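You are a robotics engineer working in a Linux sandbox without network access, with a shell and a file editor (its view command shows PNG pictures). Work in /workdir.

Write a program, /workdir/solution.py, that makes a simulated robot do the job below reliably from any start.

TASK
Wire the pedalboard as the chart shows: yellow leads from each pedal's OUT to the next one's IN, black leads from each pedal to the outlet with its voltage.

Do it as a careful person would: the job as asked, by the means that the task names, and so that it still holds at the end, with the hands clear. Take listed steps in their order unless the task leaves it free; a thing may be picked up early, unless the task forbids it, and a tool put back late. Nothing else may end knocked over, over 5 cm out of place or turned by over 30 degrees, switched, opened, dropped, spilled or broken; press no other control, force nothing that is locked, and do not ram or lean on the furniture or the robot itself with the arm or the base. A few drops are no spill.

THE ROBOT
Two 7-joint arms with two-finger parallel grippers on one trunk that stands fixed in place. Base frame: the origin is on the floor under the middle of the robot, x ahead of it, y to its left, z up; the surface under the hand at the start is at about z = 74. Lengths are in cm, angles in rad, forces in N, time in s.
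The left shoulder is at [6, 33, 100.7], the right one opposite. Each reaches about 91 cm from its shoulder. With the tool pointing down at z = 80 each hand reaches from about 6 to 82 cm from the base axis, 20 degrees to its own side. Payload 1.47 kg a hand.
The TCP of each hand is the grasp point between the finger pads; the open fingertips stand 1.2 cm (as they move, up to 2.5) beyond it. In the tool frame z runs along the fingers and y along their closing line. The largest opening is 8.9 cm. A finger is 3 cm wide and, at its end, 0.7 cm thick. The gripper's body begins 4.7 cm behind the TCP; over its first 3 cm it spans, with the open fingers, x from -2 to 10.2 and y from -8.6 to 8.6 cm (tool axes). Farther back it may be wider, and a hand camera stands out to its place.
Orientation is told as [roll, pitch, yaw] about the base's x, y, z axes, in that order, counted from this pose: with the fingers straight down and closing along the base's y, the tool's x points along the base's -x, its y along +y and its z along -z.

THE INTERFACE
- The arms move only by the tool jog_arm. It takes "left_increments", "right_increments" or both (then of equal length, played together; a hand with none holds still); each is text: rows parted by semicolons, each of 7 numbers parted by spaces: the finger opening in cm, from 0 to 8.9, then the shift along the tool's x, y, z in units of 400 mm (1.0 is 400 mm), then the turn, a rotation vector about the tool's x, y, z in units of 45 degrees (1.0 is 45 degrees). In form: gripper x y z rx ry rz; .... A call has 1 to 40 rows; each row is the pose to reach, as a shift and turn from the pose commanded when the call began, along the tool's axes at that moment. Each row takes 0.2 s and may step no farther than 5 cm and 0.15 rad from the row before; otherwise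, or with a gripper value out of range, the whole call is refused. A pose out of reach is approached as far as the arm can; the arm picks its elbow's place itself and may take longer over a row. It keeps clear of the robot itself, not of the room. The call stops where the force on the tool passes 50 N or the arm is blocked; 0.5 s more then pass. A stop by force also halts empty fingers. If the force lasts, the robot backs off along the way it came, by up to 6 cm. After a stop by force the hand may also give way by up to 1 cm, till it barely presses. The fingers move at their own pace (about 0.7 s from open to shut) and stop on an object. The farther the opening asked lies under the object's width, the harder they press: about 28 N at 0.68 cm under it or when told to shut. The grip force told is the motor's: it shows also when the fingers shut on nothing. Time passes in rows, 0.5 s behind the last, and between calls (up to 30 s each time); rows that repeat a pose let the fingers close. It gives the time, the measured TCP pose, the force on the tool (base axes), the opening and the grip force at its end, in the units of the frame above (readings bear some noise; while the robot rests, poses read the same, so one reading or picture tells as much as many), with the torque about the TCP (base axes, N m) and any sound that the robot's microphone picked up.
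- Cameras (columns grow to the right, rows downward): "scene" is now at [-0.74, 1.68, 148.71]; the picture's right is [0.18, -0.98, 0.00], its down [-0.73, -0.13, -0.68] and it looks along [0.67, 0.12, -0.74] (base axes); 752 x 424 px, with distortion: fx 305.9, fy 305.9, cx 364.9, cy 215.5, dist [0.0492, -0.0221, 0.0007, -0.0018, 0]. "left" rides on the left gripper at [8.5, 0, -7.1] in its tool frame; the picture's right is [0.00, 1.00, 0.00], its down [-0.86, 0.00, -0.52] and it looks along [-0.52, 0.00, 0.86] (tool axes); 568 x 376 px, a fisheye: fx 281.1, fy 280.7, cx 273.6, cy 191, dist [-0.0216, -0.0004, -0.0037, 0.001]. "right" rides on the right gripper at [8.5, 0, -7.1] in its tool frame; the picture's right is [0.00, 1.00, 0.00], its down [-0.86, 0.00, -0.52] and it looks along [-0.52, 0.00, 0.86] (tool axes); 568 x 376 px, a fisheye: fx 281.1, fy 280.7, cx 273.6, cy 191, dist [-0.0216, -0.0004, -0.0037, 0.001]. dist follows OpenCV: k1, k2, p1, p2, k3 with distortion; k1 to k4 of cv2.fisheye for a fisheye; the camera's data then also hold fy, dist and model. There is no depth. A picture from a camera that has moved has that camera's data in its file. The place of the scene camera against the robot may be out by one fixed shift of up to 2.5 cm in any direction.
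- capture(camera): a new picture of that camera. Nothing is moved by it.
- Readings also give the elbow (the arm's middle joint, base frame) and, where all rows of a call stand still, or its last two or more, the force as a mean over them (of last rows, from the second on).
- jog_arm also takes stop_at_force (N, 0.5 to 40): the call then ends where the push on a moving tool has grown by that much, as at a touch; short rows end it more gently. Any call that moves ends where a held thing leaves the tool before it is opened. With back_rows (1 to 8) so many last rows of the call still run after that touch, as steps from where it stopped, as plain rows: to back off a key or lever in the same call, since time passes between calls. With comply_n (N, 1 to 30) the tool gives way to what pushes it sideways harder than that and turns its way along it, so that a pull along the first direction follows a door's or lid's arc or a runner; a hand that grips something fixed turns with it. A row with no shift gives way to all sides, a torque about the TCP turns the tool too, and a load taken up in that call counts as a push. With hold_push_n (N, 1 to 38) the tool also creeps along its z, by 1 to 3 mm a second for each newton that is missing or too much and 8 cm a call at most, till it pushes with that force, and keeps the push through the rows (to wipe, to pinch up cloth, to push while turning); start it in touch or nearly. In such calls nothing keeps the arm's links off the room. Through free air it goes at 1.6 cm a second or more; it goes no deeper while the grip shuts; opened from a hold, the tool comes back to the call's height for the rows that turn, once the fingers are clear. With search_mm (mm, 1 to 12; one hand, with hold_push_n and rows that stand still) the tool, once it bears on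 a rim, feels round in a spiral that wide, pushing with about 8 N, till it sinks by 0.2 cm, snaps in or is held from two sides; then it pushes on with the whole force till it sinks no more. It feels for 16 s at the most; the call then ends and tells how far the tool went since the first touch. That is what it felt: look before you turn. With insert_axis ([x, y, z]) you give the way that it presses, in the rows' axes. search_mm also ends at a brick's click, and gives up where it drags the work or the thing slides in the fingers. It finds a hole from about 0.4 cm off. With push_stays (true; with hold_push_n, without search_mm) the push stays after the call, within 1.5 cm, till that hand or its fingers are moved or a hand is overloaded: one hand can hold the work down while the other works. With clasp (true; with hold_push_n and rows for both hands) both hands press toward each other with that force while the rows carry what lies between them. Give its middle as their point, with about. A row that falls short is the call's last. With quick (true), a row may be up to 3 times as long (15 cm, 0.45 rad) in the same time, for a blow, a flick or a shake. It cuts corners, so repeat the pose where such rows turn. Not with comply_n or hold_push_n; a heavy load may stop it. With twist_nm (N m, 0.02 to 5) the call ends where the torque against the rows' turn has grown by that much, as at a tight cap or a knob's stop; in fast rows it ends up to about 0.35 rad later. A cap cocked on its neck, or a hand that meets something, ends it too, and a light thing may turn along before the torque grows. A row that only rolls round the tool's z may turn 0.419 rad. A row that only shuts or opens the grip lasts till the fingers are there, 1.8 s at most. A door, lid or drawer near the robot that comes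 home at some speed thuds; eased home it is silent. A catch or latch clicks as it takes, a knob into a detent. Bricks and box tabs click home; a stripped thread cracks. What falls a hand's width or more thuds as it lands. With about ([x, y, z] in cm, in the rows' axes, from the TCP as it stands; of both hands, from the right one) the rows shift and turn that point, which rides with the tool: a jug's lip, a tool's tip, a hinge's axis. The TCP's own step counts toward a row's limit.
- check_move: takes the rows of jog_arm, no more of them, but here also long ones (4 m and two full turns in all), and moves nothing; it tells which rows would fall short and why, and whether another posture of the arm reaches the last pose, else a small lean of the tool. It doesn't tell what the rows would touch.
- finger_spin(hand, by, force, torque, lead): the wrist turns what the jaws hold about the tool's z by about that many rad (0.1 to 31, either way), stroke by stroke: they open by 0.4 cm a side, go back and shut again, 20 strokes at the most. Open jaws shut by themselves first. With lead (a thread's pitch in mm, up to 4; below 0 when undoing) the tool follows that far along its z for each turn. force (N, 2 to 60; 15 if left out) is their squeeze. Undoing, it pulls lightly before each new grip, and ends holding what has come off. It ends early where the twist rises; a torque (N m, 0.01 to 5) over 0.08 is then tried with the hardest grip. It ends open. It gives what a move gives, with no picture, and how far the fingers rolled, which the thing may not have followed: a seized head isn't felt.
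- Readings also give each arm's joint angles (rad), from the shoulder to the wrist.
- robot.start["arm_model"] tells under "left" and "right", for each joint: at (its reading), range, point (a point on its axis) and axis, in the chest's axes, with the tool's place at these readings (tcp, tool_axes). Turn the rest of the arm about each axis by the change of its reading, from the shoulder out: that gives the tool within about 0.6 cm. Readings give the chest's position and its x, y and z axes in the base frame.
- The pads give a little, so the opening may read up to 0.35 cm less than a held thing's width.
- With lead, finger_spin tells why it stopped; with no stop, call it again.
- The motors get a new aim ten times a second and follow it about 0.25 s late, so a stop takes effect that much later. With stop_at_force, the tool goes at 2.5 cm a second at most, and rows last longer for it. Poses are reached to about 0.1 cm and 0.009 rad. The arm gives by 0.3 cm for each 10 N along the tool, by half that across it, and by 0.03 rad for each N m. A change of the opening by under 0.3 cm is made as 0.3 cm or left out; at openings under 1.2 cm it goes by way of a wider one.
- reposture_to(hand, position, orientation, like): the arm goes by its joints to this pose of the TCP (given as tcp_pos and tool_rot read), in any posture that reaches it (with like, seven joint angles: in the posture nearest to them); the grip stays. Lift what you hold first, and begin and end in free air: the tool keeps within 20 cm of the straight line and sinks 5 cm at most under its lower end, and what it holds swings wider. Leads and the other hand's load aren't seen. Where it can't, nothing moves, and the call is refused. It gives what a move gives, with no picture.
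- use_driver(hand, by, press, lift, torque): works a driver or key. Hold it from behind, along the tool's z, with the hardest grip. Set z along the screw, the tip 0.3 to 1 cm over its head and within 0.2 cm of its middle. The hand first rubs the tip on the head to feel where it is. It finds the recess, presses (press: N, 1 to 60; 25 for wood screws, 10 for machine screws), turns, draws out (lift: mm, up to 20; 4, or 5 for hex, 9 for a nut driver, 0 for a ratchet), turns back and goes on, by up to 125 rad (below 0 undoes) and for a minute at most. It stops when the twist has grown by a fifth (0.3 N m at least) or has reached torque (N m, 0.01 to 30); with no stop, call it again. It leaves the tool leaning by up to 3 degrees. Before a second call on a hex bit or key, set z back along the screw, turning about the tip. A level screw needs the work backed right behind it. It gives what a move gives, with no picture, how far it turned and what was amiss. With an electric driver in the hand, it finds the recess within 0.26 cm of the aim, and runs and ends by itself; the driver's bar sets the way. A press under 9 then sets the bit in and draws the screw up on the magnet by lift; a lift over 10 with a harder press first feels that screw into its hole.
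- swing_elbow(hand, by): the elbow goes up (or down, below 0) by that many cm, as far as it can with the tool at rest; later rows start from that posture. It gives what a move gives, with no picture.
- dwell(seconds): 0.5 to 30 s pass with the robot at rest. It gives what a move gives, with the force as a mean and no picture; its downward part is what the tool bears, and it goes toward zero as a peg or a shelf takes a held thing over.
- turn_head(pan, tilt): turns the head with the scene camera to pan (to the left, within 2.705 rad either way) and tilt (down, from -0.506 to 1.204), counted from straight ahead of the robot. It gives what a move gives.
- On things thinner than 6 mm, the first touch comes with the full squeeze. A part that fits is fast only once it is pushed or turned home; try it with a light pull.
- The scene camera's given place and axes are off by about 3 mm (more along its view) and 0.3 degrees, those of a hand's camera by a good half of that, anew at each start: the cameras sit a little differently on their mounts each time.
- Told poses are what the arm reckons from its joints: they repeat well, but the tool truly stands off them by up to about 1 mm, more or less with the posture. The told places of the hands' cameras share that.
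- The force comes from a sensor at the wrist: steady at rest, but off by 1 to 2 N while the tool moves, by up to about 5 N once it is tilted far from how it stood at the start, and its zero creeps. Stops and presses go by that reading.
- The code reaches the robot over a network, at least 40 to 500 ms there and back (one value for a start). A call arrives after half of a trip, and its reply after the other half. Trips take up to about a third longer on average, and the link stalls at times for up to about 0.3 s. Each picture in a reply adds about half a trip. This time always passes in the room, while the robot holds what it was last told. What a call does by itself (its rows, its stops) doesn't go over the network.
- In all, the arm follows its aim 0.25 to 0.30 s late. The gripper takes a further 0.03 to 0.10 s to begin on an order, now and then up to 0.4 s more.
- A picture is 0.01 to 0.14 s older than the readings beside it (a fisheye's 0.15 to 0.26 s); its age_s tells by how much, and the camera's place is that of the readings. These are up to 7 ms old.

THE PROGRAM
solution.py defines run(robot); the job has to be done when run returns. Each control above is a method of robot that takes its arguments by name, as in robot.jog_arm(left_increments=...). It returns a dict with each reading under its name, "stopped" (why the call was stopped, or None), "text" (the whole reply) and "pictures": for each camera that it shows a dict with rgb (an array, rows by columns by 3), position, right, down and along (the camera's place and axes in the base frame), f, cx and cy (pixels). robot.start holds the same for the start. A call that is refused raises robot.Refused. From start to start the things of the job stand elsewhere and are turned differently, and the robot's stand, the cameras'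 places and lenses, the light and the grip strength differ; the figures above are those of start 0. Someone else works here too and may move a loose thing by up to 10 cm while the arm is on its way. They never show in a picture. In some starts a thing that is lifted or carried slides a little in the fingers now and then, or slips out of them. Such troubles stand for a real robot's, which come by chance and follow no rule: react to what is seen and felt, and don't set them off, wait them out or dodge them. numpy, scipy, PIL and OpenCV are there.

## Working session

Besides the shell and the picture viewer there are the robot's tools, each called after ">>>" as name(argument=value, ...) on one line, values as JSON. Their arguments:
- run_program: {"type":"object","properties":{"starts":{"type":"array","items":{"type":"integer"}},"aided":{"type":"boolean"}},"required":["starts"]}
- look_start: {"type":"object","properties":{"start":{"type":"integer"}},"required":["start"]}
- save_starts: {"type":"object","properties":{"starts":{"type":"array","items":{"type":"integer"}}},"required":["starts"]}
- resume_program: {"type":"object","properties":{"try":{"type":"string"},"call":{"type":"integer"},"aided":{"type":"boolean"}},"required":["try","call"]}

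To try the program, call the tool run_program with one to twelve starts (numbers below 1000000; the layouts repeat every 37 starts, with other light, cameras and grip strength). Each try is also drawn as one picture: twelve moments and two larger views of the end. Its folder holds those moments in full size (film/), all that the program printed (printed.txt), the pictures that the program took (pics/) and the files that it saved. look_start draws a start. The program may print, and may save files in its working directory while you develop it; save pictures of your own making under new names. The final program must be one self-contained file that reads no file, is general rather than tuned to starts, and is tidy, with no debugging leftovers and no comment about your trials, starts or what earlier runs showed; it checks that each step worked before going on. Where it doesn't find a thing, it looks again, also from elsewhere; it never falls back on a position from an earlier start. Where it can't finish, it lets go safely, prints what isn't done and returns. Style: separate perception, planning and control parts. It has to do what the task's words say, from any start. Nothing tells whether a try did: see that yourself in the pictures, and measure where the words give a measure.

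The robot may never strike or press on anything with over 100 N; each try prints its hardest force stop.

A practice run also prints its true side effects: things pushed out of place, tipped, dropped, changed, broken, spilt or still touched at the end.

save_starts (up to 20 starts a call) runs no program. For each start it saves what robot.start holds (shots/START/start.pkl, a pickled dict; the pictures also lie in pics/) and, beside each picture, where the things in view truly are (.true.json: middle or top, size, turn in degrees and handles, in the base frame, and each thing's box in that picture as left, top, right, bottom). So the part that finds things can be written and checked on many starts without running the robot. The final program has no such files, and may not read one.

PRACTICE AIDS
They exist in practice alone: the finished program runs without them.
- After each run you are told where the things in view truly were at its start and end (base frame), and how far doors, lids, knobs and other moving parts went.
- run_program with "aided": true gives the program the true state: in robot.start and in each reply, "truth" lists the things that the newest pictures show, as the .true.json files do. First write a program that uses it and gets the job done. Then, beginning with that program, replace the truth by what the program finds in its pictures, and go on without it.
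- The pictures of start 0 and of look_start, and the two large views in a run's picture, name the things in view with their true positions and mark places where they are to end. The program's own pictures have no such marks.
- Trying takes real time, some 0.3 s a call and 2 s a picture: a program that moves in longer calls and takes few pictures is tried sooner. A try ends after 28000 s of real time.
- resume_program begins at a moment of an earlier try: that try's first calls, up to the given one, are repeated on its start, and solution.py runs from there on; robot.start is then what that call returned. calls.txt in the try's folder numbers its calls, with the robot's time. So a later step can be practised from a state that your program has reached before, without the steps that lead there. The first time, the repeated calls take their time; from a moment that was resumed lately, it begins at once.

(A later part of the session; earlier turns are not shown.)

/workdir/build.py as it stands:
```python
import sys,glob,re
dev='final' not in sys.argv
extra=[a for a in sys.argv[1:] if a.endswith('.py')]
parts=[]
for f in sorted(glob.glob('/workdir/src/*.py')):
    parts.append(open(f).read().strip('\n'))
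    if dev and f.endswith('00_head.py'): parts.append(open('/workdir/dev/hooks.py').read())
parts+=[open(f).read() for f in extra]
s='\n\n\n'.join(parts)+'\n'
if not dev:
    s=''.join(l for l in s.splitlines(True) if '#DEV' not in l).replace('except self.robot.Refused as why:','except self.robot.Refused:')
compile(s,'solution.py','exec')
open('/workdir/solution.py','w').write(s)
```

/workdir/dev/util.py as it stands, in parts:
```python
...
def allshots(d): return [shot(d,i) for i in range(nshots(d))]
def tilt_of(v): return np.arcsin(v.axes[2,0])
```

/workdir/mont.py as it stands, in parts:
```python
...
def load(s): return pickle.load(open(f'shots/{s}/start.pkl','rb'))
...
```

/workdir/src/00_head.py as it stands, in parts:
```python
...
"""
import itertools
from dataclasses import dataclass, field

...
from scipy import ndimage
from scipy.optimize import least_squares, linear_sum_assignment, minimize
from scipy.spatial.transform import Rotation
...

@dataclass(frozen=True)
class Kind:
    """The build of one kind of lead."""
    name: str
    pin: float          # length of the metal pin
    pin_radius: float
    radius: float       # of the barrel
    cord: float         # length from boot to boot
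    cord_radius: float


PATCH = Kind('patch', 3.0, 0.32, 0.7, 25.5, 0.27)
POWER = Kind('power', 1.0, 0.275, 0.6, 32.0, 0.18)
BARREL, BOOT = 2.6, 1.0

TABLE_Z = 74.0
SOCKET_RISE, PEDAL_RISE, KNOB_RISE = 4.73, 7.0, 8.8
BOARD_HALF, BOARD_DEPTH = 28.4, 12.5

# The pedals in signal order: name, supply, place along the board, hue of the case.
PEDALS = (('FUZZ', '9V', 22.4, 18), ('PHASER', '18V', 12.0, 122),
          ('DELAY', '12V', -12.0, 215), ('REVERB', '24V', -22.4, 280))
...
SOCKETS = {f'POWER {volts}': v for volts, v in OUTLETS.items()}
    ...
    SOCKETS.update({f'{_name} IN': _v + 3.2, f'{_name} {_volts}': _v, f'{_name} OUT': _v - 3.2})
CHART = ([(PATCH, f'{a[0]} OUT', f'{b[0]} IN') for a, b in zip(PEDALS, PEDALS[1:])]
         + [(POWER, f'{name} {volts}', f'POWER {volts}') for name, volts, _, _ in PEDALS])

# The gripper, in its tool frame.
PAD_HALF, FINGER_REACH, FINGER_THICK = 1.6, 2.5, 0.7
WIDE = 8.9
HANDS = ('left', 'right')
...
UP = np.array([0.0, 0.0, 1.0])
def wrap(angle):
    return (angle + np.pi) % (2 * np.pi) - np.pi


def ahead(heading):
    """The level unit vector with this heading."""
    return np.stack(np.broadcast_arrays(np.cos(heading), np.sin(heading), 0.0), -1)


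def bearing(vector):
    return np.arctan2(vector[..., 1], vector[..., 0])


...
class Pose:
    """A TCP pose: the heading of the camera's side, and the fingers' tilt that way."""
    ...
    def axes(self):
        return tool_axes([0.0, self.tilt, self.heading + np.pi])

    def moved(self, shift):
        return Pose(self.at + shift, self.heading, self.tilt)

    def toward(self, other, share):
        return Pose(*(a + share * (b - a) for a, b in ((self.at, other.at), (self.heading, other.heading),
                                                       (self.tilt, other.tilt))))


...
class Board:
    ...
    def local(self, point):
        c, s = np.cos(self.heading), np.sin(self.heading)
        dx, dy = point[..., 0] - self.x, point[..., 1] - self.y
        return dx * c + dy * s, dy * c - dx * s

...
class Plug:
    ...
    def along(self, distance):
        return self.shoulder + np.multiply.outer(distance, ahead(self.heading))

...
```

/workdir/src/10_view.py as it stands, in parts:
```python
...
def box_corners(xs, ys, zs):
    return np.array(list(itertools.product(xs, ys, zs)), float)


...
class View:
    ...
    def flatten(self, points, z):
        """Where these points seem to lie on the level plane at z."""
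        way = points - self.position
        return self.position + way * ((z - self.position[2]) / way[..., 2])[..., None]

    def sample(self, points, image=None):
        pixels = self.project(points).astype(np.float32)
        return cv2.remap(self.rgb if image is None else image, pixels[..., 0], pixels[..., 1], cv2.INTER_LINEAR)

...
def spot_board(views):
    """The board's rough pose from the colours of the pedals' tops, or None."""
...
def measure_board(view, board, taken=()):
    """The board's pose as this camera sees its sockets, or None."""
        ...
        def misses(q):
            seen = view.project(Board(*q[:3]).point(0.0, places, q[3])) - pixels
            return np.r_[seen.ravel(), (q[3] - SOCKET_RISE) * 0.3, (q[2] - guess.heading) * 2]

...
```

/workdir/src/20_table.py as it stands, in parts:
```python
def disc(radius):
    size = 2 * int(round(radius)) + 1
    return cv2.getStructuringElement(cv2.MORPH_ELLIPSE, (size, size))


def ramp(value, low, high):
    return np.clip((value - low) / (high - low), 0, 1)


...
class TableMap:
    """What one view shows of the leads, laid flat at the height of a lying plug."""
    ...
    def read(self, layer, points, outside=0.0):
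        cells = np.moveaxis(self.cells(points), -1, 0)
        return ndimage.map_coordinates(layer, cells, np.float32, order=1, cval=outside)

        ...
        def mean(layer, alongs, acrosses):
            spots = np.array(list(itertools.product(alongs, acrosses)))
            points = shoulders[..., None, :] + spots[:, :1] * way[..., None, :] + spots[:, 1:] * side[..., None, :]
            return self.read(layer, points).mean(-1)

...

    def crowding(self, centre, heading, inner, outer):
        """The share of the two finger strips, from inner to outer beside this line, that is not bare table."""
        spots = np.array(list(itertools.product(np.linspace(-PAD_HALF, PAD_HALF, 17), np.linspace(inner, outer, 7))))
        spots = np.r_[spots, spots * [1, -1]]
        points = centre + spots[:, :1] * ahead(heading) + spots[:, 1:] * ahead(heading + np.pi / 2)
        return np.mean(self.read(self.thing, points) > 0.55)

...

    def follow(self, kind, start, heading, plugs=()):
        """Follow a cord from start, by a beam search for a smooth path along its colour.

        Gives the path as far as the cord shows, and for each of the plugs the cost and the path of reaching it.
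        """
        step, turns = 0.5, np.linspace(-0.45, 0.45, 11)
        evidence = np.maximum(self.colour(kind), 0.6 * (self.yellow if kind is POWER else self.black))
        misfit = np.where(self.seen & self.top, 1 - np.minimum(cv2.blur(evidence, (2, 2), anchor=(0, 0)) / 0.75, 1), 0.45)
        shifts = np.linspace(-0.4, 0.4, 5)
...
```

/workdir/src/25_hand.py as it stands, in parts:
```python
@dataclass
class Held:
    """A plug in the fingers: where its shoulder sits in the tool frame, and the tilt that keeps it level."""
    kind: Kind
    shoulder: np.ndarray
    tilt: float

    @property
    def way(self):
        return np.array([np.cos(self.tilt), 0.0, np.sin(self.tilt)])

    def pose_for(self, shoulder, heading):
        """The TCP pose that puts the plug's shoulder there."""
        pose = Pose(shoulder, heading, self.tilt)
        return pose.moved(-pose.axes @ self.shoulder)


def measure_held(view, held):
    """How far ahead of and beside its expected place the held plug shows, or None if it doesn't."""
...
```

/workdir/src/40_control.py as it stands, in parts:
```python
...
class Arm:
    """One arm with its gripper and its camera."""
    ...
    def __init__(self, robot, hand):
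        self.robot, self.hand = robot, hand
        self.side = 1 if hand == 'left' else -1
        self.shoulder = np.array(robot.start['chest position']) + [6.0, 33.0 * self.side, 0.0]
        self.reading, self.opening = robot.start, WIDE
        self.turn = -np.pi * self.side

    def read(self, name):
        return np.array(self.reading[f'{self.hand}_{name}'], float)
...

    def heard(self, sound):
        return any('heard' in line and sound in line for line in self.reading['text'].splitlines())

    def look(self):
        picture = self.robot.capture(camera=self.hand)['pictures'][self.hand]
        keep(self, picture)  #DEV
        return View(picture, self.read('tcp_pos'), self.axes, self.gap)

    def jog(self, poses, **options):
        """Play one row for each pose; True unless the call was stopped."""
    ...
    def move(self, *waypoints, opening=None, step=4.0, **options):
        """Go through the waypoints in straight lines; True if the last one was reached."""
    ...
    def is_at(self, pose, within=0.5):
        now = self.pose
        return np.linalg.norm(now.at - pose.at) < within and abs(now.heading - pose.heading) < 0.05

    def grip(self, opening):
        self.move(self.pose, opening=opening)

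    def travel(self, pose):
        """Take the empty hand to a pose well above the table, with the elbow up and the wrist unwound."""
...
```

```bash
cd /workdir; cat >> src/25_hand.py <<'E'


def shows_seated(view, board, socket, kind):
    """Whether this view from above shows a barrel standing out of the socket."""
    u, v = np.meshgrid(np.linspace(-2.3, -1.5, 5), SOCKETS[socket] + np.linspace(-0.3, 0.3, 5))
    red, green, blue = np.median(view.sample(board.point(u, v, SOCKET_RISE)).reshape(-1, 3), 0)
    if kind is PATCH:
        return blue < 0.6 * green
    u, v = np.meshgrid(np.linspace(-6, -2, 9), SOCKETS[socket] + np.linspace(-4, 4, 17))
    return green < 0.62 * np.percentile(view.sample(board.point(u, v))[..., 1], 70) and blue > 0.6 * green
E
cat > src/30_plan.py <<'E'
# -------------------------------------------------------------------- planning

CARRY_RISE, HOVER_RISE, TRAVEL_RISE = 8.5, 9.5, 19.0
LEAST_MARGIN, CROWDED = 1.5, 0.03


def reach_margin(shoulder, pose):
    """How far the wrist is inside the shell that the arm reaches."""
    fingers = pose.axes[:, 2]
    way = shoulder - (pose.at - 24.7 * fingers)
    span = np.hypot(np.linalg.norm(np.cross(way, fingers)) - 7.6, way @ fingers)
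    return min(64.9 - span, span - 12.0)


def reach_cost(shoulder, *poses):
    margin = min(reach_margin(shoulder, pose) for pose in poses)
    return np.inf if margin < LEAST_MARGIN else 0.3 * ramp(margin, 5.0, LEAST_MARGIN)


def within_reach(shoulder, pose):
    """The nearest pose at this height that the arm reaches with ease."""
    outward = ahead(bearing(pose.at - shoulder))
    for shift in sorted(np.arange(-40, 20.0), key=abs):
        if reach_margin(shoulder, pose.moved(shift * outward)) > 2.5:
            return pose.moved(shift * outward)
    return pose


def unwound(shoulder, at, heading):
    """This heading, with the whole turns that keep the wrist within its range."""
    azimuth = bearing(at - shoulder)
    return azimuth + wrap(heading - azimuth)


def hits_board(pose, opening, board, taken):
    """Whether the gripper at this pose would touch the board, a pedal or a seated plug."""
    half = opening / 2
    outline = [(1.6, half + 0.7, 2.5), (1.6, half + 1.2, 1.8), (1.6, half + 1.3, 0.0), (1.6, half + 1.9, -1.4),
               (1.5, 4.6, -2.6), (1.5, 5.8, -3.8)]
    parts = [box_corners((-x, 0, x), np.linspace(-y, y, 7), (z,)) for x, y, z in outline]
    parts.append(box_corners(np.linspace(-3.0, 10.2, 8), np.linspace(-7, 7, 9), (-4.7,)))
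    points = pose.at + np.concatenate(parts) @ pose.axes.T
    (u, v), rise, spare = board.local(points), points[:, 2] - TABLE_Z, 0.5
    over = board.distance(points) < spare + 0.3
    hit = (over & (rise < PEDAL_RISE + spare)) | (over & (u > 2.0) & (rise < KNOB_RISE + spare))
    for socket in taken:
        hit |= (u > -BARREL - BOOT - spare) & (u < 0) & (abs(v - SOCKETS[socket]) < 1.1) & (rise < SOCKET_RISE + 1.1)
    return hit.any()


@dataclass
class Grasp:
    """One way to take a plug; direct if the same hand also reaches the socket."""
    hand: str
    plug: Plug
    socket: str
    pose: Pose
    opening: float
    crowding: float
    direct: bool
    cost: float


def hold_for(kind, tilt, back, aside):
    """The hold with the fingertips just off the table and the pads' middle so far back from the shoulder."""
    lift = 0.06 + 1.2 * np.sin(tilt)
    held = Held(kind, np.array([0.0, aside, FINGER_REACH - (kind.radius - lift) / np.cos(tilt)]), tilt)
    held.shoulder = held.shoulder + back * held.way
    return held


def plan_grasp(table, plug, socket, arm, taken):
    """This arm's best way to take the plug for that socket, or None."""
    board, kind, grasps = table.board, plug.kind, []
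    heading = unwound(arm.shoulder, plug.middle, plug.heading)
    for tilt, back, (slack, shift) in itertools.product((0.1, 0.25), (2.05, 2.4),
                                                        ((1.2, 0.0), (0.8, 0.0), (1.0, 0.2), (1.0, -0.2))):
        held, opening = hold_for(kind, tilt, back, arm.camera_bias), 2 * kind.radius + slack
        aside = shift * ahead(heading + np.pi / 2)
        pose = held.pose_for(plug.shoulder + aside, heading)
        cost = reach_cost(arm.shoulder, pose)
        if np.isinf(cost) or hits_board(pose, opening, board, taken):
            continue
        onward = reach_cost(arm.shoulder, held.pose_for(board.socket(socket), board.heading))
        crowding = table.crowding(plug.along(-back), heading, kind.radius + 0.4, opening / 2 + 0.85, shift)
        cost += min(onward, 2.5) + 12 * crowding + 2 * tilt + 0.3 * back - 0.2 * slack + 0.2 * abs(shift) - 0.575
        grasps.append(Grasp(arm.hand, plug, socket, pose, opening, crowding, np.isfinite(onward), cost))
    return min(grasps, key=lambda grasp: grasp.cost, default=None)


def find_twin(table, plug, plugs):
    """The other plug of a loose lead: the one its cord runs to, else the one that lies beside it."""
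    others = [other for other in plugs if other is not plug]
    _, reached = table.follow(plug.kind, plug.tail, plug.heading + np.pi, others)
    costs = [min(cost, 9 + 2 * abs(np.linalg.norm(other.middle - plug.middle) - 4.0)
                 + 2 * abs((other.middle - plug.middle) @ ahead(plug.heading))
                 + 4 * abs(wrap(other.heading - plug.heading)))
             for other, (cost, _) in zip(others, reached)]
    return others[np.argmin(costs)] if min(costs, default=np.inf) < 16 else None


def may_be_hooked(table, plug, twin):
    """Whether the lead's loop may lie round one of the board's front feet."""
    strands = []
    for end in filter(None, (plug, twin)):
        path, _ = table.follow(end.kind, end.tail, end.heading + np.pi)
        path = np.r_[[end.middle], path[:int(end.kind.cord)]]
        if table.board.distance(path).min() > 2.5:
            return False
        unseen = max(end.kind.cord / 2 - 0.5 * (len(path) - 2), 0)
        strands.append(np.r_[path, [path[-1] + unseen * ahead(bearing(path[-1] - path[max(-6, -len(path))]))]])
    outline = np.concatenate([strands[0], strands[-1][::-1]])[:, :2].astype(np.float32)
    feet = table.board.point(FOOT[0], np.array([-FOOT[1], FOOT[1]]))
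    return any(cv2.pointPolygonTest(outline, tuple(foot[:2]), True) > (-0.5 if twin else -5.0) for foot in feet)


def open_ground(table, points):
    """How well a plug could be taken at each of these places: 0 at best, else below."""
    from_leads, from_edge = (table.read(layer, points) for layer in table.room())
    from_board = table.board.distance(points)
    return (np.minimum(from_leads - 3.5, 0) + np.minimum(from_board - 10, 0) * 0.6
            + np.minimum(from_edge - 6, 0) * ramp(from_board, 5, 7))


def spots_before(board):
    return board.point(*box_corners(np.arange(-26, -7.0), np.arange(-42, 43.0), (0,))[:, :2].T)


def plan_set_down(table, near, shoulders, tether=None):
    """A bare spot near this one within reach of all these shoulders, and within a tether (point, length)."""
    spots = spots_before(table.board)
    score = open_ground(table, spots) + 0.5 * open_ground(table, spots + 2.5 * ahead(table.board.heading))
    score -= 0.05 * np.linalg.norm((spots - near)[:, :2], axis=1)
    for shoulder in shoulders:
        distance = np.linalg.norm((spots - shoulder)[:, :2], axis=1)
        score -= np.maximum(distance - 65, 0) + np.maximum(30 - distance, 0)
    if tether:
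        score -= 2 * np.maximum(np.linalg.norm(spots - tether[0], axis=1) - tether[1], 0)
    return spots[score.argmax()]


@dataclass
class Tug:
    """Where to pinch a cord and where to take it, so that its plug trails onto bare table."""
    hand: str
    pinch: Pose
    goal: Pose
    cost: float


def plan_tug(table, kind, path, unseen, anchored, arm, taken):
    """This arm's best tug on a cord that runs along path and so much farther to its plug, or None."""
    board, spots, tugs = table.board, spots_before(table.board), []
    distance = np.linalg.norm((spots - arm.shoulder)[:, :2], axis=1)
    spots = spots[(distance > 30) & (distance < 68)]
    from_edge = table.room()[1]
    for k in range(len(path) - 3, 16 if anchored else 2, -2):
        leash = 0.5 * (len(path) - 1 - k) + unseen + BOOT + BARREL / 2
        point = table.view.flatten(path[k], TABLE_Z + kind.cord_radius)
        heading = bearing(path[k + 2] - path[k - 2])
        crowding = table.crowding(point, heading, kind.cord_radius + 0.45, 1.7, 0.0)
        at = np.r_[point[:2], TABLE_Z + FINGER_REACH]
        pinches = [Pose(at, unwound(arm.shoulder, at, heading + turn)) for turn in (0, np.pi)]
        pinches = [(pose, turn) for pose, turn in zip(pinches, (0, np.pi))
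                   if np.isfinite(reach_cost(arm.shoulder, pose)) and not hits_board(pose, 2.0, board, taken)]
        if not pinches or leash < 4.2 or table.read(from_edge, point[None])[0] < 0.8 or not len(spots):
            continue
        end = path[-1] + (unseen + BOOT + BARREL / 2) * ahead(bearing(path[-1] - path[-4]))
        source = path[-1] if unseen else end
        apart = np.linalg.norm((source - spots)[:, :2], axis=1)
        drawn = apart - (leash - (unseen + BOOT + BARREL / 2 if unseen else 0))
        score = open_ground(table, spots + leash * ahead(bearing(source - spots))) + 0.3 * open_ground(table, spots)
        score -= np.maximum(4 - drawn, 0) + 0.03 * apart
        if anchored:
            score -= 3 * np.maximum(np.linalg.norm(spots - path[0], axis=1) - (0.5 * k - 3), 0)
        spot, (pinch, turn) = spots[score.argmax()], pinches[0]
        facing = pinch.heading + wrap(bearing(source - spot) + turn - pinch.heading)
        azimuth = bearing(spot - arm.shoulder)
        goal = Pose(spot + FINGER_REACH * UP, np.clip(facing, azimuth - 3.0, azimuth + 3.0))
        if not hits_board(goal, 2.0, board, taken):
            tugs.append(Tug(arm.hand, pinch, goal, 30 * crowding + 0.1 * leash - score.max()))
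    return min(tugs, key=lambda tug: tug.cost, default=None)
E
python - <<'E'
s=open('/workdir/src/20_table.py').read()
a=s.index("    def crowding("); b=s.index("    def follow(")
s=s[:a]+'''    def crowding(self, centre, heading, inner, outer, shift):
        """The share of the strips beside this line, where the fingers land and close, that is not bare table."""
        acrosses = np.r_[np.linspace(inner, outer + shift, 7), -np.linspace(inner, outer - shift, 7)]
        spots = np.array(list(itertools.product(np.linspace(-PAD_HALF, PAD_HALF, 17), acrosses)))
        points = centre + spots[:, :1] * ahead(heading) + spots[:, 1:] * ahead(heading + np.pi / 2)
        return np.mean(self.read(self.thing, points) > 0.55)

    @functools.cache
    def room(self):
        """For each cell, how far it is from the nearest lead and from the table's edge."""
        leads = cv2.morphologyEx((np.maximum(self.yellow, self.black) > 0.55).astype(np.uint8), cv2.MORPH_OPEN, disc(1))
        top = np.pad(self.top.astype(np.uint8), 1)
        return (cv2.distanceTransform(1 - leads, cv2.DIST_L2, 3) / self.SCALE,
                cv2.distanceTransform(top, cv2.DIST_L2, 3)[1:-1, 1:-1] / self.SCALE)

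'''+s[b:]
s=s.replace("    @functools.cache\n    def room(self):","    @functools.cached_property\n    def room(self):")
open('/workdir/src/20_table.py','w').write(s)
s=open('/workdir/src/30_plan.py').read().replace('table.room()','table.room')
open('/workdir/src/30_plan.py','w').write(s)
s=open('/workdir/src/00_head.py').read()
s=s.replace("import itertools\nfrom dataclasses import dataclass, field","import functools\nimport itertools\nfrom dataclasses import dataclass")
s=s.replace("from scipy.optimize import least_squares, linear_sum_assignment, minimize","from scipy.optimize import least_squares")
s=s.replace("BOARD_HALF, BOARD_DEPTH = 28.4, 12.5\n","BOARD_HALF, BOARD_DEPTH = 28.4, 12.5\nFOOT = (1.8, 26.7)\n")
a=s.index("CHART = ("); b=s.index("# The gripper, in its tool frame.")
s=s[:a]+'''

@dataclass(frozen=True)
class Link:
    """One lead of the chart."""
    kind: Kind
    sockets: tuple

    @property
    def place(self):
        return np.mean([SOCKETS[socket] for socket in self.sockets])


# The power leads go from the outside in, so that no cord hangs before an outlet still to be used.
CHART = ([Link(PATCH, (f'{a[0]} OUT', f'{b[0]} IN')) for a, b in zip(PEDALS, PEDALS[1:])]
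         + [Link(POWER, (f'{PEDALS[k][0]} {PEDALS[k][1]}', f'POWER {PEDALS[k][1]}')) for k in (0, 1, 3, 2)])

'''+s[b:]
s=s.replace("@dataclass\nclass Plug:","@dataclass(eq=False)\nclass Plug:")
s=s.replace("""    def toward(self, other, share):""","""    def risen(self, rise):
        return Pose(np.r_[self.at[:2], TABLE_Z + rise], self.heading, self.tilt)

    def toward(self, other, share):""")
s+='''
    def is_like(self, other, within=1.2):
        return np.linalg.norm(other.middle - self.middle) < within and abs(wrap(other.heading - self.heading)) < 0.5
'''
open('/workdir/src/00_head.py','w').write(s)
s=open('/workdir/src/40_control.py').read()
s=s.replace("""        self.turn = -np.pi * self.side
""","""        self.turn = -np.pi * self.side
        self.sightings = [0.0]
""")
s=s.replace("""    def heard(self, sound):""","""    @property
    def camera_bias(self):
        \"\"\"How far to the side of the fingers' middle this camera shows the plugs held there.\"\"\"
        return float(np.median(self.sightings))

    def heard(self, sound):""")
s+='''
    def settle(self, pose):
        """Take out what the last move left over."""
        for _ in range(2):
            if np.linalg.norm(self.pose.at - pose.at) > 0.06:
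                self.jog([pose])

    def lower(self, pose, force=8.0):
        """Come down to the pose, feeling over the last stretch; gives how far above it the hand ended."""
        if self.pose.at[2] > pose.at[2] + 2.5:
            self.move(pose.moved(2.0 * UP), step=2.5)
        self.move(pose, step=0.5, stop_at_force=force)
        return self.pose.at[2] - pose.at[2]

    def rise(self, rise):
        """Go straight up to this height, as far as the arm reaches."""
        pose = self.pose
        if pose.at[2] < TABLE_Z + rise - 0.5:
            clear = pose.risen(min(rise, max(pose.at[2] - TABLE_Z, 12.0)))
            self.move(clear, within_reach(self.shoulder, pose.risen(rise)))
'''
open('/workdir/src/40_control.py','w').write(s)
E
cat > src/50_job.py <<'E'
# --------------------------------------------------------------------- the job


class Job:
    """Wires the chart lead by lead, with one hand at a time."""
    TRIES = 10

    def __init__(self, robot):
        self.arms = {hand: Arm(robot, hand) for hand in HANDS}
        self.parked = set()
        self.board, self.boards = None, {}
        self.taken = set()
        self.table = None
        self.bystanders = {link: [] for link in CHART}
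        self.misses = []

    # ---- moving about

    def go(self, arm, pose):
        """Bring this empty hand to a pose above the table, with the other one out of the way."""
        for other in self.arms.values():
            if other is not arm:
                self.park(other)
        self.parked.discard(arm.hand)
        arm.rise(TRAVEL_RISE)
        above = within_reach(arm.shoulder, pose.risen(max(pose.at[2] - TABLE_Z, TRAVEL_RISE)))
        return arm.travel(above)

    def park(self, arm):
        if arm.hand not in self.parked:
            arm.rise(TRAVEL_RISE)
            arm.travel(Pose(arm.shoulder + [30.0, 19.0 * arm.side, 3.0], 0.5 * arm.side, 0.2))
            self.parked.add(arm.hand)

    def look_from(self, arm, pose):
        self.go(arm, pose)
        pose = within_reach(arm.shoulder, pose)
        if arm.opening < WIDE or not arm.is_at(pose):
            arm.move(pose, pose, opening=WIDE)
        return arm.look()

    def nearest_arm(self, point):
        return min(self.arms.values(), key=lambda arm: np.linalg.norm(point - arm.shoulder))

    # ---- looking

    def find_board(self):
        views = []
        for x, y in ((52, 30), (52, -15), (62, 8), (42, 8), (60, 45), (60, -35)):
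            spot = np.array([x, y, TABLE_Z + 26.0])
            views.append(self.look_from(self.nearest_arm(spot), Pose(spot, 0.0, 0.55)))
            self.board = spot_board(views) if len(views) > 1 else None
            if self.board and all([self.measure(arm) for arm in reversed(self.arms.values())]):
                return True
        return False

    def measure(self, arm):
        """Find the sockets with this hand's own camera, so that its errors cancel when it inserts."""
        for u, v in ((-13, 15), (-14, 19), (-15, 9), (-16, 0)):
            pose = Pose(self.board.point(u, arm.side * v, 11.0 if self.taken else 9.5), self.board.heading, 0.65)
            board = measure_board(self.look_from(arm, pose), self.board, self.taken)
            log('BOARD', arm.hand, board)  #DEV
            if board:
                self.board = self.boards[arm.hand] = board
                return True
        return False

    def survey(self, u, v):
        spot = self.board.point(u, v, 25.5)
        arm = self.nearest_arm(spot)
        self.table = TableMap(self.look_from(arm, Pose(spot, self.board.heading, 0.33)), self.boards[arm.hand])
        return self.table

    def loose_plugs(self, table, kind):
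        seated = [table.view.flatten(table.board.point(-BARREL / 2, SOCKETS[socket], SOCKET_RISE), table.Z)
                  for socket in self.taken]
        return [plug for plug in table.plugs(kind) if all(np.linalg.norm(plug.middle - at) > 1.5 for at in seated)]

    def best_grasp(self, table, plug, socket):
        grasps = [plan_grasp(table, plug, socket, arm, self.taken) for arm in self.arms.values()]
        grasps = [grasp for grasp in grasps if grasp]
        for grasp in grasps:
            grasp.cost += 0.004 * np.linalg.norm(plug.middle - self.arms[grasp.hand].shoulder) + self.missed(plug)
        return min(grasps, key=lambda grasp: grasp.cost, default=None)

    def missed(self, plug):
        return sum(plug.is_like(miss) for miss in self.misses)

    # ---- one lead

    def wire(self, link):
        for attempt in range(self.TRIES):
            empty = [socket for socket in link.sockets if socket not in self.taken]
            log('LINK', link.sockets, 'attempt', attempt, 'empty', empty)  #DEV
            if len(empty) == 2:
                self.first_end(link)
            elif empty:
                self.second_end(link, next(iter(set(link.sockets) - set(empty))), empty[0], attempt)
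            else:
                return

    def first_end(self, link):
        """Take a loose lead of the right kind and put one of its plugs in."""
        side, patch = np.sign(link.place), link.kind is PATCH
        spots = [(-21, link.place), (-21, link.place + 16), (-21, link.place - 16)] if patch else [(-16, 29 * side)]
        for u, v in spots + [(-22, 26 * side), (-8, 34 * side), (-20, 0), (-16, -29 * side)]:
            table = self.survey(u, v)
            plugs = self.loose_plugs(table, link.kind)
            choices = [self.rate_first(table, link, plug, plugs) for plug in plugs if plug.range < 48]
            choices = sorted(filter(None, choices), key=lambda choice: choice[0])
            if choices:
                break
        else:
            return
        cost, plug, twin, grasp = choices[0]
        log('FIRST', len(plugs), np.array(table.board.local(plug.middle)), plug.heading, 'twin', twin and np.array(table.board.local(twin.middle)), 'cost', cost, grasp and (grasp.hand, grasp.socket, grasp.crowding, grasp.direct))  #DEV
        self.bystanders[link] = [other for other in plugs if other not in (plug, twin)]
        if not grasp or self.missed(plug) > 1:
            path, _ = table.follow(link.kind, plug.tail, plug.heading + np.pi)
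            if self.tug(table, link.kind, path[:40][::-1], 0.0, False) or not grasp:
                return
        self.place(grasp, None, not patch and may_be_hooked(table, plug, twin))

    def rate_first(self, table, link, plug, plugs):
        """The cost of beginning the link with this plug, with the plug, its twin and the grasp."""
        twin = find_twin(table, plug, plugs)
        unfinished = any(len(self.taken & set(other.sockets)) == 1 for other in CHART if other.kind is link.kind)
        if unfinished and not twin:
            return None
        right_hand = bool(twin) and (twin.middle - plug.middle) @ ahead(plug.heading + np.pi / 2) > 0
        socket = link.sockets[1] if link.kind is PATCH and right_hand else link.sockets[0]
        grasp = self.best_grasp(table, plug, socket)
        v = table.board.local(plug.middle)[1]
        if link.kind is PATCH:
            cost = -0.06 * v + 0.25 * (not right_hand)
        else:
            cost = 0.05 * abs(v) + 2.0 * (v * link.place < 0)
        return cost + 0.5 * (not twin) + (grasp.cost if grasp else 6.0), plug, twin, grasp

    def second_end(self, link, anchor, socket, attempt):
        """Follow the cord from the seated plug to the other one, and put that in."""
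        kind, v = link.kind, SOCKETS[anchor]
        side, lost = np.sign(v), None
        for u, shift in ((-20, 3 if kind is PATCH else 8), (-12, 16), (-23, -10), (-26, 8)):
            table = self.survey(u, v + side * shift)
            plugs = self.loose_plugs(table, kind)
            tail = table.board.point(-BARREL - BOOT, v, SOCKET_RISE)
            heading = table.board.heading + np.pi
            shown, reached = table.follow(kind, tail, heading, plugs)
            costs = [cost + 5 * any(plug.is_like(other) for other in self.bystanders[link])
                     for plug, (cost, _) in zip(plugs, reached)]
            log('SECOND', [(np.array(table.board.local(p.middle)).round(1).tolist(), round(float(p.heading), 1), round(float(c), 1)) for p, c in zip(plugs, costs)], 'shown', len(shown) / 2)  #DEV
            if not lost or len(shown) > len(lost[1]):
                lost = table, shown
            if min(costs, default=np.inf) < 20:
                break
        else:
            table, shown = lost
            self.tug(table, kind, shown, max(kind.cord - 0.5 * len(shown), 1.0), True)
            return
        plug, path = plugs[np.argmin(costs)], reached[np.argmin(costs)][1]
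        grasp = self.best_grasp(table, plug, socket)
        log('  grasp', grasp and (grasp.hand, grasp.crowding, grasp.direct, grasp.cost))  #DEV
        if not grasp or self.missed(plug) > (grasp.crowding < CROWDED):
            if self.tug(table, kind, path, 0.0, True) or not grasp:
                return
        self.place(grasp, tail, False)

    # ---- one plug

    def place(self, grasp, tether, hooked):
        """Pick the plug up and seat it; tether is where its cord's other end is fast, if it is."""
        arm, socket = self.arms[grasp.hand], grasp.socket
        held = self.pick(arm, grasp)
        if not held:
            self.misses.append(grasp.plug)
            arm.rise(TRAVEL_RISE)
            return
        if grasp.direct and self.carry(arm, held, socket, tether, hooked):
            held = self.check_hold(arm, held)
            if not held:
                arm.grip(2.6)
                return
            if self.insert(arm, held, socket):
                self.taken.add(socket)
                log('SEATED', socket)  #DEV
                self.let_go(arm, held.kind)
                return
        self.set_down(arm, held, socket, tether)

    def pick(self, arm, grasp):
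        """Look again from just above the plug, then take it; gives the hold, or None."""
        self.go(arm, grasp.pose)
        if not arm.move(grasp.pose.risen(HOVER_RISE), opening=2.8):
            return None
        table = TableMap(arm.look(), self.boards[arm.hand])
        plugs = [plug for plug in table.plugs(grasp.plug.kind) if plug.is_like(grasp.plug, 1.6)]
        close = plugs and plan_grasp(table, plugs[0], grasp.socket, arm, self.taken)
        log('HOVER', plugs and (plugs[0].shoulder - grasp.plug.shoulder, round(plugs[0].heading - grasp.plug.heading, 2), round(plugs[0].score, 2)), close and (close.crowding, close.opening, close.pose.tilt))  #DEV
        if not close or (close.crowding > CROWDED and not self.missed(grasp.plug)):
            return None
        plug, pose = close.plug, close.pose
        pose.heading = grasp.pose.heading + wrap(pose.heading - grasp.pose.heading)
        arm.move(pose.moved(5.0 * UP), pose.moved(2.0 * UP), opening=close.opening, step=2.5)
        if arm.lower(pose) > 0.3:
            return None
        arm.grip(0.0)
        shoulder = (plug.shoulder - arm.pose.at) @ arm.axes
        held = Held(plug.kind, np.array([shoulder[0], arm.camera_bias, shoulder[2]]), arm.pose.tilt)
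        held = self.check_hold(arm, held)
        if not held or not 1.85 < held.shoulder[0] < 2.9:
            self.let_go(arm, plug.kind)
            return None
        return held

    def check_hold(self, arm, held):
        """The hold as the hand's camera shows it now, or None if the plug is not in the fingers."""
        seen = abs(arm.gap - 2 * held.kind.radius) < 0.25 and measure_held(arm.look(), held)
        log('HOLD', arm.gap, held.shoulder, np.array(seen))  #DEV
        if not seen:
            return None
        arm.sightings.append(held.shoulder[1] + seen[1])
        shoulder = held.shoulder + seen[0] * held.way
        shoulder[1] = arm.camera_bias
        return Held(held.kind, shoulder, held.tilt)

    def carry(self, arm, held, socket, tether, hooked):
        """Take the held plug to just before and above its socket, ready to stop if the cord snags."""
        board, start = self.boards[arm.hand], arm.pose
        (u, v), goal = board.local(start.at), SOCKETS[socket]
        before = held.pose_for(board.point(-held.kind.pin - 2.6, goal, CARRY_RISE), board.heading)
        path = [start.risen(before.at[2] - TABLE_Z)]
        if hooked:
            path.append(within_reach(arm.shoulder, Pose(board.point(-21, v, 33), start.heading, start.tilt)))
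        elif u > -7:
            path.append(path[0].moved(-(u + 8) * ahead(board.heading)))
        if tether is None:
            path.append(held.pose_for(board.point(-11, goal, CARRY_RISE), board.heading))
        log('CARRY hooked', hooked)  #DEV
        return arm.move(*path, before, step=0.5, stop_at_force=5.0 if tether is not None else 8.0)

    def insert(self, arm, held, socket):
        """Feel the pin into the socket and push it home; else come back out and give False."""
        board = self.boards[arm.hand]
        inward = ahead(board.heading)
        home = held.pose_for(board.socket(socket), board.heading)
        near = home.moved(-(held.kind.pin + 0.6) * inward)
        arm.move(near.risen(arm.pose.at[2] - TABLE_Z), step=2.0)
        for search in (4, 8):
            arm.move(near, step=0.5, stop_at_force=8.0)
            arm.settle(near)
            tip = held.shoulder + held.kind.pin * held.way
            arm.jog([arm.pose] * 3, hold_push_n=25, search_mm=search, insert_axis=held.way.tolist(), about=tip.tolist())
            snapped, short = arm.heard('snap'), (home.at - arm.pose.at) @ inward
            log('INSERT', socket, snapped, 'off', arm.pose.at - home.at, 'tilt', arm.pose.tilt - held.tilt, 'yaw', arm.pose.heading - home.heading)  #DEV
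            if snapped and short < 0.6:
                return True
            if short < 0.5 and self.is_fast(arm, inward):
                return True
            arm.move(arm.pose.moved(-(held.kind.pin + 0.6 - short) * inward), step=0.5)
        arm.move(arm.pose.moved(-1.5 * inward), arm.pose.moved(-1.5 * inward + 4.0 * UP), step=1.5)
        return False

    @staticmethod
    def is_fast(arm, inward):
        """Push the plug on firmly, then try it with a light pull."""
        arm.move(arm.pose.moved(1.0 * inward), step=0.1, stop_at_force=35.0)
        snapped, deepest = arm.heard('snap'), arm.pose
        if snapped:
            return True
        arm.move(deepest.moved(-1.2 * inward), step=0.1, stop_at_force=3.0)
        return (deepest.at - arm.pose.at) @ inward < 0.8

    @staticmethod
    def let_go(arm, kind):
        arm.grip(2 * kind.radius + 0.7)
        arm.rise(TRAVEL_RISE)

    def set_down(self, arm, held, socket, tether):
        """Lay the held plug on bare table, where a hand that reaches its socket can take it anew."""
        board = self.boards[arm.hand]
        shoulders = [arm.shoulder, self.nearest_arm(board.socket(socket)).shoulder]
        spot = plan_set_down(self.table, arm.pose.at, shoulders, tether is not None and (tether, held.kind.cord - 7))
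        log('SETDOWN', np.array(board.local(spot)))  #DEV
        pose = held.pose_for(spot + 1.3 * ahead(board.heading) + held.kind.radius * UP, board.heading)
        height = CARRY_RISE + FINGER_REACH
        arm.move(arm.pose.risen(height), pose.risen(height), step=0.5, stop_at_force=8.0)
        arm.lower(arm.pose.risen(pose.at[2] - TABLE_Z + 0.1), 5.0)
        self.let_go(arm, held.kind)

    def tug(self, table, kind, path, unseen, anchored):
        """Draw a plug that can't be taken where it lies onto bare table, by its cord."""
        tugs = [plan_tug(table, kind, path, unseen, anchored, arm, self.taken) for arm in self.arms.values()]
        tug = min(filter(None, tugs), key=lambda tug: tug.cost, default=None)
        log('TUG', tug and (tug.hand, np.array(table.board.local(tug.pinch.at)), np.array(table.board.local(tug.goal.at)), tug.cost))  #DEV
        if not tug:
            return False
        arm = self.arms[tug.hand]
        self.go(arm, tug.pinch)
        arm.move(tug.pinch.risen(HOVER_RISE), opening=2.0)
        if arm.lower(tug.pinch.moved(-0.15 * UP), 3.0) < 1.0:
            arm.grip(0.0)
            arm.move(arm.pose.risen(6.5), tug.goal.risen(6.5), tug.goal.moved(0.6 * UP), step=0.5, stop_at_force=5.0)
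            arm.grip(2.0)
        arm.rise(TRAVEL_RISE)
        return True

    # ---- the whole board

    def inspect(self):
        """Look down on the row of plugs, and strike off those that are not there."""
        for place in (17.0, 0.0, -17.0):
            spot = self.board.point(-6.5, place, 16.0)
            arm = self.nearest_arm(spot)
            view = self.look_from(arm, Pose(spot, self.board.heading, 0.55))
            for link in CHART:
                for socket in link.sockets:
                    if abs(SOCKETS[socket] - place) < 8.5 and not shows_seated(view, self.boards[arm.hand], socket, link.kind):
                        log('NOT SEATED', socket)  #DEV
                        self.taken.discard(socket)

    def left_over(self):
        return [link for link in CHART if not self.taken >= set(link.sockets)]

    def run(self):
        if self.find_board():
            for _ in range(2):
                for link in self.left_over():
                    self.wire(link)
                self.inspect()
                if not self.left_over():
                    break
        else:
            print('The pedalboard was not found.')
        for arm in self.arms.values():
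            self.park(arm)
        for link in self.left_over():
            print(f'Not done: the {link.kind.name} lead from {link.sockets[0]} to {link.sockets[1]}.')


def run(robot):
    Job(robot).run()
E
python build.py; cat > dev/t_plan.py <<'E'
exec(open('/workdir/dev/util.py').read())
def log(*a): pass
st=pickle.load(open('shots/0/start.pkl','rb'))
rob=types.SimpleNamespace(start=st)
for d in sorted(glob.glob('runs/009_*')+glob.glob('runs/011_*')):
    d=d[5:]; V=allshots(d); b=spot_board(V[:2]); b=measure_board(V[2],b); line=d+' '
    J=Job(rob); J.board=b
    O=[v for v in V if abs(tilt_of(v)-0.33)<0.03]
    for v,link in ((O[0],CHART[0]),(O[0],CHART[3]),(O[1],CHART[5])):
        m=TableMap(v,b); t0=time.time(); P=J.loose_plugs(m,link.kind)
        C=sorted(filter(None,[J.rate_first(m,link,p,P) for p in P if p.range<48]),key=lambda c:c[0])
        c,p,tw,g=C[0]
        line+='| %s tw %s %s '%(np.array(b.local(p.middle)).round(0),tw is not None and np.array(b.local(tw.middle)).round(0),g and (g.hand[0],g.socket,round(float(g.crowding),2),g.pose.tilt,bool(g.direct)))+('H' if link.kind is POWER and may_be_hooked(m,p,tw) else '')
    path,_=m.follow(POWER,p.tail,p.heading+np.pi); T=plan_tug(m,POWER,path[:40][::-1],0.0,False,J.arms['right'],set())
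    print(line,'%.1f'%(time.time()-t0), T and np.array(b.local(T.goal.at)), np.array(b.local(plan_set_down(m,p.middle,[J.arms['right'].shoulder]))))
E
python dev/t_plan.py
```

```text
009_start1 | [-22.  14.] tw [-26.  15.] ('l', 'PHASER IN', 0.0, 0.1, True) | [-9. 20.] tw [-11.  23.] ('l', 'FUZZ 9V', 0.01, 0.1, True) H| [ -9. -24.] tw [-10. -28.] ('r', 'REVERB 24V', 0.0, 0.1, True)  2.2 None [-23. -24.]
011_start12 | [-17.  28.] tw [-21.  29.] ('l', 'PHASER IN', 0.0, 0.1, True) | [-7. 30.] tw [-6. 26.] ('l', 'FUZZ 9V', 0.0, 0.1, True) | [-10. -27.] tw [ -7. -24.] ('r', 'REVERB 24V', 0.0, 0.1, True)  1.8 None [-15. -31.]
011_start13 | [-13.  17.] tw [-16.  14.] ('l', 'PHASER IN', 0.0, 0.1, True) | [-14.  28.] tw [-12.  32.] ('l', 'FUZZ 9V', 0.0, 0.1, True) | [-14. -31.] tw [-14. -26.] ('r', 'REVERB 24V', 0.0, 0.1, True) H 1.9 [-24. -39.] [-10. -35.]
011_start16 | [-8. 18.] tw [-4. 19.] ('l', 'FUZZ OUT', 0.0, 0.1, True) | [-8. 39.] tw [-8. 43.] ('l', 'FUZZ 9V', 0.0, 0.1, True) | [ -8. -37.] tw [ -7. -40.] ('r', 'REVERB 24V', 0.0, 0.1, True)  2.0 [-12. -29.] [-12. -33.]
011_start17 | [-9. 22.] tw [-13.  22.] ('l', 'PHASER IN', 0.0, 0.1, True) | [-9. 37.] tw False ('l', 'FUZZ 9V', 0.0, 0.1, True) | [-10. -23.] tw [ -8. -20.] ('r', 'REVERB 24V', 0.0, 0.1, True)  1.3 None [-13. -27.]
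011_start21 | [-14.  26.] tw [-17.  28.] ('l', 'PHASER IN', 0.0, 0.1, True) | [-4. 39.] tw [-3. 43.] ('l', 'FUZZ 9V', 0.0, 0.1, True) | [ -7. -25.] tw [ -7. -21.] ('r', 'REVERB 24V', 0.0, 0.1, True)  1.9 None [-12. -32.]
011_start24 | [-11.  17.] tw [-15.  17.] ('l', 'PHASER IN', 0.0, 0.1, True) | [-9. 38.] tw [-9. 42.] ('l', 'FUZZ 9V', 0.0, 0.1, True) | [ -4. -32.] tw [ -5. -28.] ('r', 'REVERB 24V', 0.0, 0.1, True) H 1.3 None [-10. -39.]
011_start26 | [-15.  16.] tw [-19.  14.] ('l', 'PHASER IN', 0.0, 0.1, True) | [-8. 26.] tw [-7. 30.] ('l', 'FUZZ 9V', 0.0, 0.1, True) | [-10. -22.] tw [-11. -26.] ('r', 'REVERB 24V', 0.0, 0.1, True)  2.0 None [-13. -30.]
011_start33 | [-20.  22.] tw [-24.  23.] ('l', 'PHASER IN', 0.0, 0.1, True) | [-7. 32.] tw [-7. 36.] ('l', 'FUZZ 9V', 0.0, 0.1, True) | [-14. -25.] tw [-15. -29.] ('r', 'REVERB 24V', 0.0, 0.1, True)  1.4 [-21. -35.] [-13. -33.]
```

>>> run_program(starts=[0,1,13,26])

```text
start 0: the program ran to its end; ended at 1962 s after 1056 calls; force stops 0; side effects: none; picture: runs/012_start0/film.png
truly, at the start (base frame, cm): patch lead middle [55.6, 20.5, 74.3]; patch plug middle [50.6, 28.7, 74.7], turned -2.0 degrees; patch plug middle [54.4, 30.0, 74.7], turned -14.0 degrees; patch lead middle [56.6, 3.3, 74.3]; patch plug middle [50.4, 10.6, 74.7], turned 7.0 degrees; patch plug middle [53.9, 12.5, 74.7], turned -4.0 degrees; patch lead middle [63.9, -14.8, 74.3]; patch plug middle [60.0, -6.1, 74.7], turned -15.0 degrees; patch plug middle [63.9, -5.3, 74.7], turned -29.0 degrees; power lead middle [63.6, 48.9, 74.3]; power plug middle [53.9, 46.3, 74.6], turned 76.0 degrees; power plug middle [53.6, 50.3, 74.6], turned -22.0 degrees; power lead middle [70.7, 39.8, 74.2]; power plug middle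 [63.8, 32.2, 74.6], turned 95.0 degrees; power plug middle [63.1, 36.2, 74.6], turned -74.0 degrees; power lead middle [65.8, -23.4, 74.6]
truly, at the end (base frame, cm): patch lead middle [67.1, 30.3, 77.9]; patch plug middle [76.4, 32.0, 78.7], turned 92.0 degrees; patch plug middle [76.4, 28.0, 78.7], turned -117.0 degrees; patch lead middle [68.8, 12.9, 76.9]; patch plug middle [76.4, 21.6, 78.7], turned 91.0 degrees; patch plug middle [76.3, 4.1, 78.7], turned -113.0 degrees; patch lead middle [63.8, 1.0, 77.1]; patch plug middle [75.0, -2.3, 78.6], turned -80.0 degrees; patch plug middle [65.1, -2.1, 74.7], turned -156.0 degrees; power lead middle [69.4, 26.1, 77.7]; power plug middle [75.4, 35.2, 78.7], turned -105.0 degrees; power plug middle [75.3, 17.5, 78.7], turned -89.0 degrees; power lead middle [64.0, 25.8, 75.3]; power plug middle [59.5, 27.3, 74.6], turned 126.0 degrees; power plug middle [75.4, 24.8, 78.7], turned -96.0 degrees; power lead middle [68.1, -2.5, 75.7]
Not done: the patch lead from FUZZ OUT to PHASER IN.
Not done: the patch lead from PHASER OUT to DELAY IN.
Not done: the patch lead from DELAY OUT to REVERB IN.
Not done: the power lead from FUZZ 9V to POWER 9V.
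Not done: the power lead from PHASER 18V to POWER 18V.
Not done: the power lead from REVERB 24V to POWER 24V.
Not done: the power lead from DELAY 12V to POWER 12V.

start 1: the program ran to its end; ended at 2110 s after 961 calls; force stops 5, the hardest at 69 N; side effects: none; picture: runs/012_start1/film.png
truly, at the start (base frame, cm): patch lead middle [34.8, 10.6, 74.3]; patch plug middle [36.9, 19.9, 74.7], turned -42.0 degrees; patch plug middle [40.6, 18.2, 74.7], turned -38.0 degrees; patch lead middle [43.5, -1.7, 74.3]; patch plug middle [37.6, 5.9, 74.7], turned -34.0 degrees; patch plug middle [41.2, 7.6, 74.7], turned 10.0 degrees; patch lead middle [46.8, -21.5, 74.3]; patch plug middle [43.2, -13.6, 74.7], turned 17.0 degrees; patch plug middle [46.7, -11.8, 74.7], turned -147.0 degrees; power lead middle [51.0, 43.3, 74.3]; power plug middle [42.0, 38.7, 74.6], turned 88.0 degrees; power plug middle [40.9, 42.5, 74.6], turned -10.0 degrees; power lead middle [60.7, 30.4, 74.2]; power plug middle [53.3, 23.3, 74.6], turned 115.0 degrees; power plug middle [51.3, 26.8, 74.6], turned -49.0 degrees; power lead middle [60.5, -27.5, 74.3]
truly, at the end (base frame, cm): patch lead middle [62.1, 22.1, 77.3]; patch plug middle [71.5, 21.3, 78.7], turned 74.0 degrees; patch plug middle [70.3, 17.5, 78.7], turned 90.0 degrees; patch lead middle [59.0, 5.1, 76.3]; patch plug middle [68.4, 11.4, 78.7], turned 74.0 degrees; patch plug middle [63.3, -5.3, 78.7], turned -114.0 degrees; patch lead middle [52.5, -20.2, 75.8]; patch plug middle [58.7, -18.6, 74.7], turned 94.0 degrees; patch plug middle [59.4, -15.0, 78.7], turned 75.0 degrees; power lead middle [52.9, 37.2, 74.4]; power plug middle [54.4, 26.0, 74.6], turned -12.0 degrees; power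 plug middle [51.7, 29.0, 74.6], turned -178.0 degrees; power lead middle [59.5, 17.2, 76.8]; power plug middle [62.0, 7.9, 75.1], turned -84.0 degrees; power plug middle [70.9, 24.7, 78.7], turned -105.0 degrees; power lead middle [53.8, 3.7, 75.3]
Not done: the patch lead from FUZZ OUT to PHASER IN.
Not done: the patch lead from PHASER OUT to DELAY IN.
Not done: the patch lead from DELAY OUT to REVERB IN.
Not done: the power lead from FUZZ 9V to POWER 9V.
Not done: the power lead from PHASER 18V to POWER 18V.
Not done: the power lead from REVERB 24V to POWER 24V.
Not done: the power lead from DELAY 12V to POWER 12V.

start 13: the program ran to its end; ended at 2239 s after 1231 calls; force stops 0; side effects: none; picture: runs/012_start13/film.png
truly, at the start (base frame, cm): patch lead middle [59.5, 11.9, 74.3]; patch plug middle [52.7, 18.6, 74.7], turned 14.0 degrees; patch plug middle [56.0, 20.8, 74.7], turned -3.0 degrees; patch lead middle [49.9, -2.9, 74.3]; patch plug middle [51.6, 6.5, 74.7], turned -41.0 degrees; patch plug middle [55.3, 5.0, 74.7], turned -58.0 degrees; patch lead middle [58.5, -21.2, 74.3]; patch plug middle [54.8, -12.3, 74.7], turned -8.0 degrees; patch plug middle [58.7, -11.6, 74.7], turned -24.0 degrees; power lead middle [58.3, 38.6, 74.3]; power plug middle [48.2, 39.4, 74.6], turned 56.0 degrees; power plug middle [49.3, 43.2, 74.6], turned -90.0 degrees; power lead middle [64.8, 28.9, 74.3]; power plug middle [55.6, 31.5, 74.6], turned 53.0 degrees; power plug middle [57.5, 35.0, 74.6], turned -113.0 degrees; power lead middle [64.2, -25.6, 74.4]
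truly, at the end (base frame, cm): patch lead middle [67.2, 20.3, 77.8]; patch plug middle [76.7, 21.8, 78.7], turned 87.0 degrees; patch plug middle [76.4, 17.8, 78.7], turned 138.0 degrees; patch lead middle [67.7, 3.2, 77.4]; patch plug middle [76.0, 11.4, 78.7], turned 88.0 degrees; patch plug middle [74.9, -6.0, 78.7], turned -96.0 degrees; patch lead middle [65.1, -13.9, 77.9]; patch plug middle [74.5, -12.4, 78.7], turned 87.0 degrees; patch plug middle [74.3, -16.4, 78.7], turned -147.0 degrees; power lead middle [66.8, 8.0, 76.4]; power plug middle [75.1, 14.7, 78.7], turned 61.0 degrees; power plug middle [69.5, 1.2, 74.8], turned -92.0 degrees; power lead middle [71.8, 13.1, 77.8]; power plug middle [75.8, 25.1, 78.7], turned -127.0 degrees; power plug middle [68.5, 9.7, 74.6], turned 7.0 degrees; power lead middle [66.4, -8.4, 76.8]
Not done: the patch lead from FUZZ OUT to PHASER IN.
Not done: the patch lead from PHASER OUT to DELAY IN.
Not done: the power lead from FUZZ 9V to POWER 9V.
Not done: the power lead from PHASER 18V to POWER 18V.
Not done: the power lead from REVERB 24V to POWER 24V.
Not done: the power lead from DELAY 12V to POWER 12V.

start 26: the program ran to its end; ended at 3397 s after 1503 calls; force stops 6, the hardest at 70 N; side effects: none; picture: runs/012_start26/film.png
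truly, at the start (base frame, cm): patch lead middle [41.3, 21.3, 74.3]; patch plug middle [34.8, 28.4, 74.7], turned 11.0 degrees; patch plug middle [38.3, 30.4, 74.7], turned -6.0 degrees; patch lead middle [35.7, 5.5, 74.3]; patch plug middle [32.9, 14.6, 74.7], turned -13.0 degrees; patch plug middle [36.8, 15.0, 74.7], turned -73.0 degrees; patch lead middle [36.7, -10.4, 74.3]; patch plug middle [35.8, -0.9, 74.8], turned -55.0 degrees; patch plug middle [39.7, -1.3, 74.7], turned -19.0 degrees; power lead middle [47.2, 50.6, 74.3]; power plug middle [37.3, 48.6, 74.6], turned 72.0 degrees; power plug middle [37.3, 52.6, 74.6], turned -26.0 degrees; power lead middle [56.2, 38.3, 74.3]; power plug middle [46.2, 39.2, 74.6], turned 56.0 degrees; power plug middle [47.3, 43.1, 74.6], turned -48.0 degrees; power lead middle [53.2, -14.7, 74.2]
truly, at the end (base frame, cm): patch lead middle [58.1, -10.7, 77.0]; patch plug middle [52.2, -11.9, 74.7], turned -104.0 degrees; patch plug middle [60.2, -3.0, 75.1], turned 100.0 degrees; patch lead middle [46.6, 38.1, 74.4]; patch plug middle [46.8, 28.7, 74.7], turned -13.0 degrees; patch plug middle [41.7, 29.3, 74.7], turned 166.0 degrees; patch lead middle [32.5, -4.2, 74.4]; patch plug middle [40.2, -9.5, 74.7], turned 60.0 degrees; patch plug middle [38.9, -11.0, 74.7], turned -39.0 degrees; power lead middle [48.5, -0.1, 74.7]; power plug middle [56.2, 7.4, 74.6], turned 64.0 degrees; power plug middle [58.0, -10.0, 74.6], turned -92.0 degrees; power lead middle [41.1, 27.2, 74.7]; power plug middle [50.0, 21.1, 74.6], turned -61.0 degrees; power plug middle [50.3, 31.2, 74.8], turned 100.0 degrees; power lead middle [49.4, 3.1, 74.9]
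Not done: the patch lead from FUZZ OUT to PHASER IN.
Not done: the patch lead from PHASER OUT to DELAY IN.
Not done: the patch lead from DELAY OUT to REVERB IN.
Not done: the power lead from FUZZ 9V to POWER 9V.
Not done: the power lead from PHASER 18V to POWER 18V.
Not done: the power lead from REVERB 24V to POWER 24V.
Not done: the power lead from DELAY 12V to POWER 12V.
```

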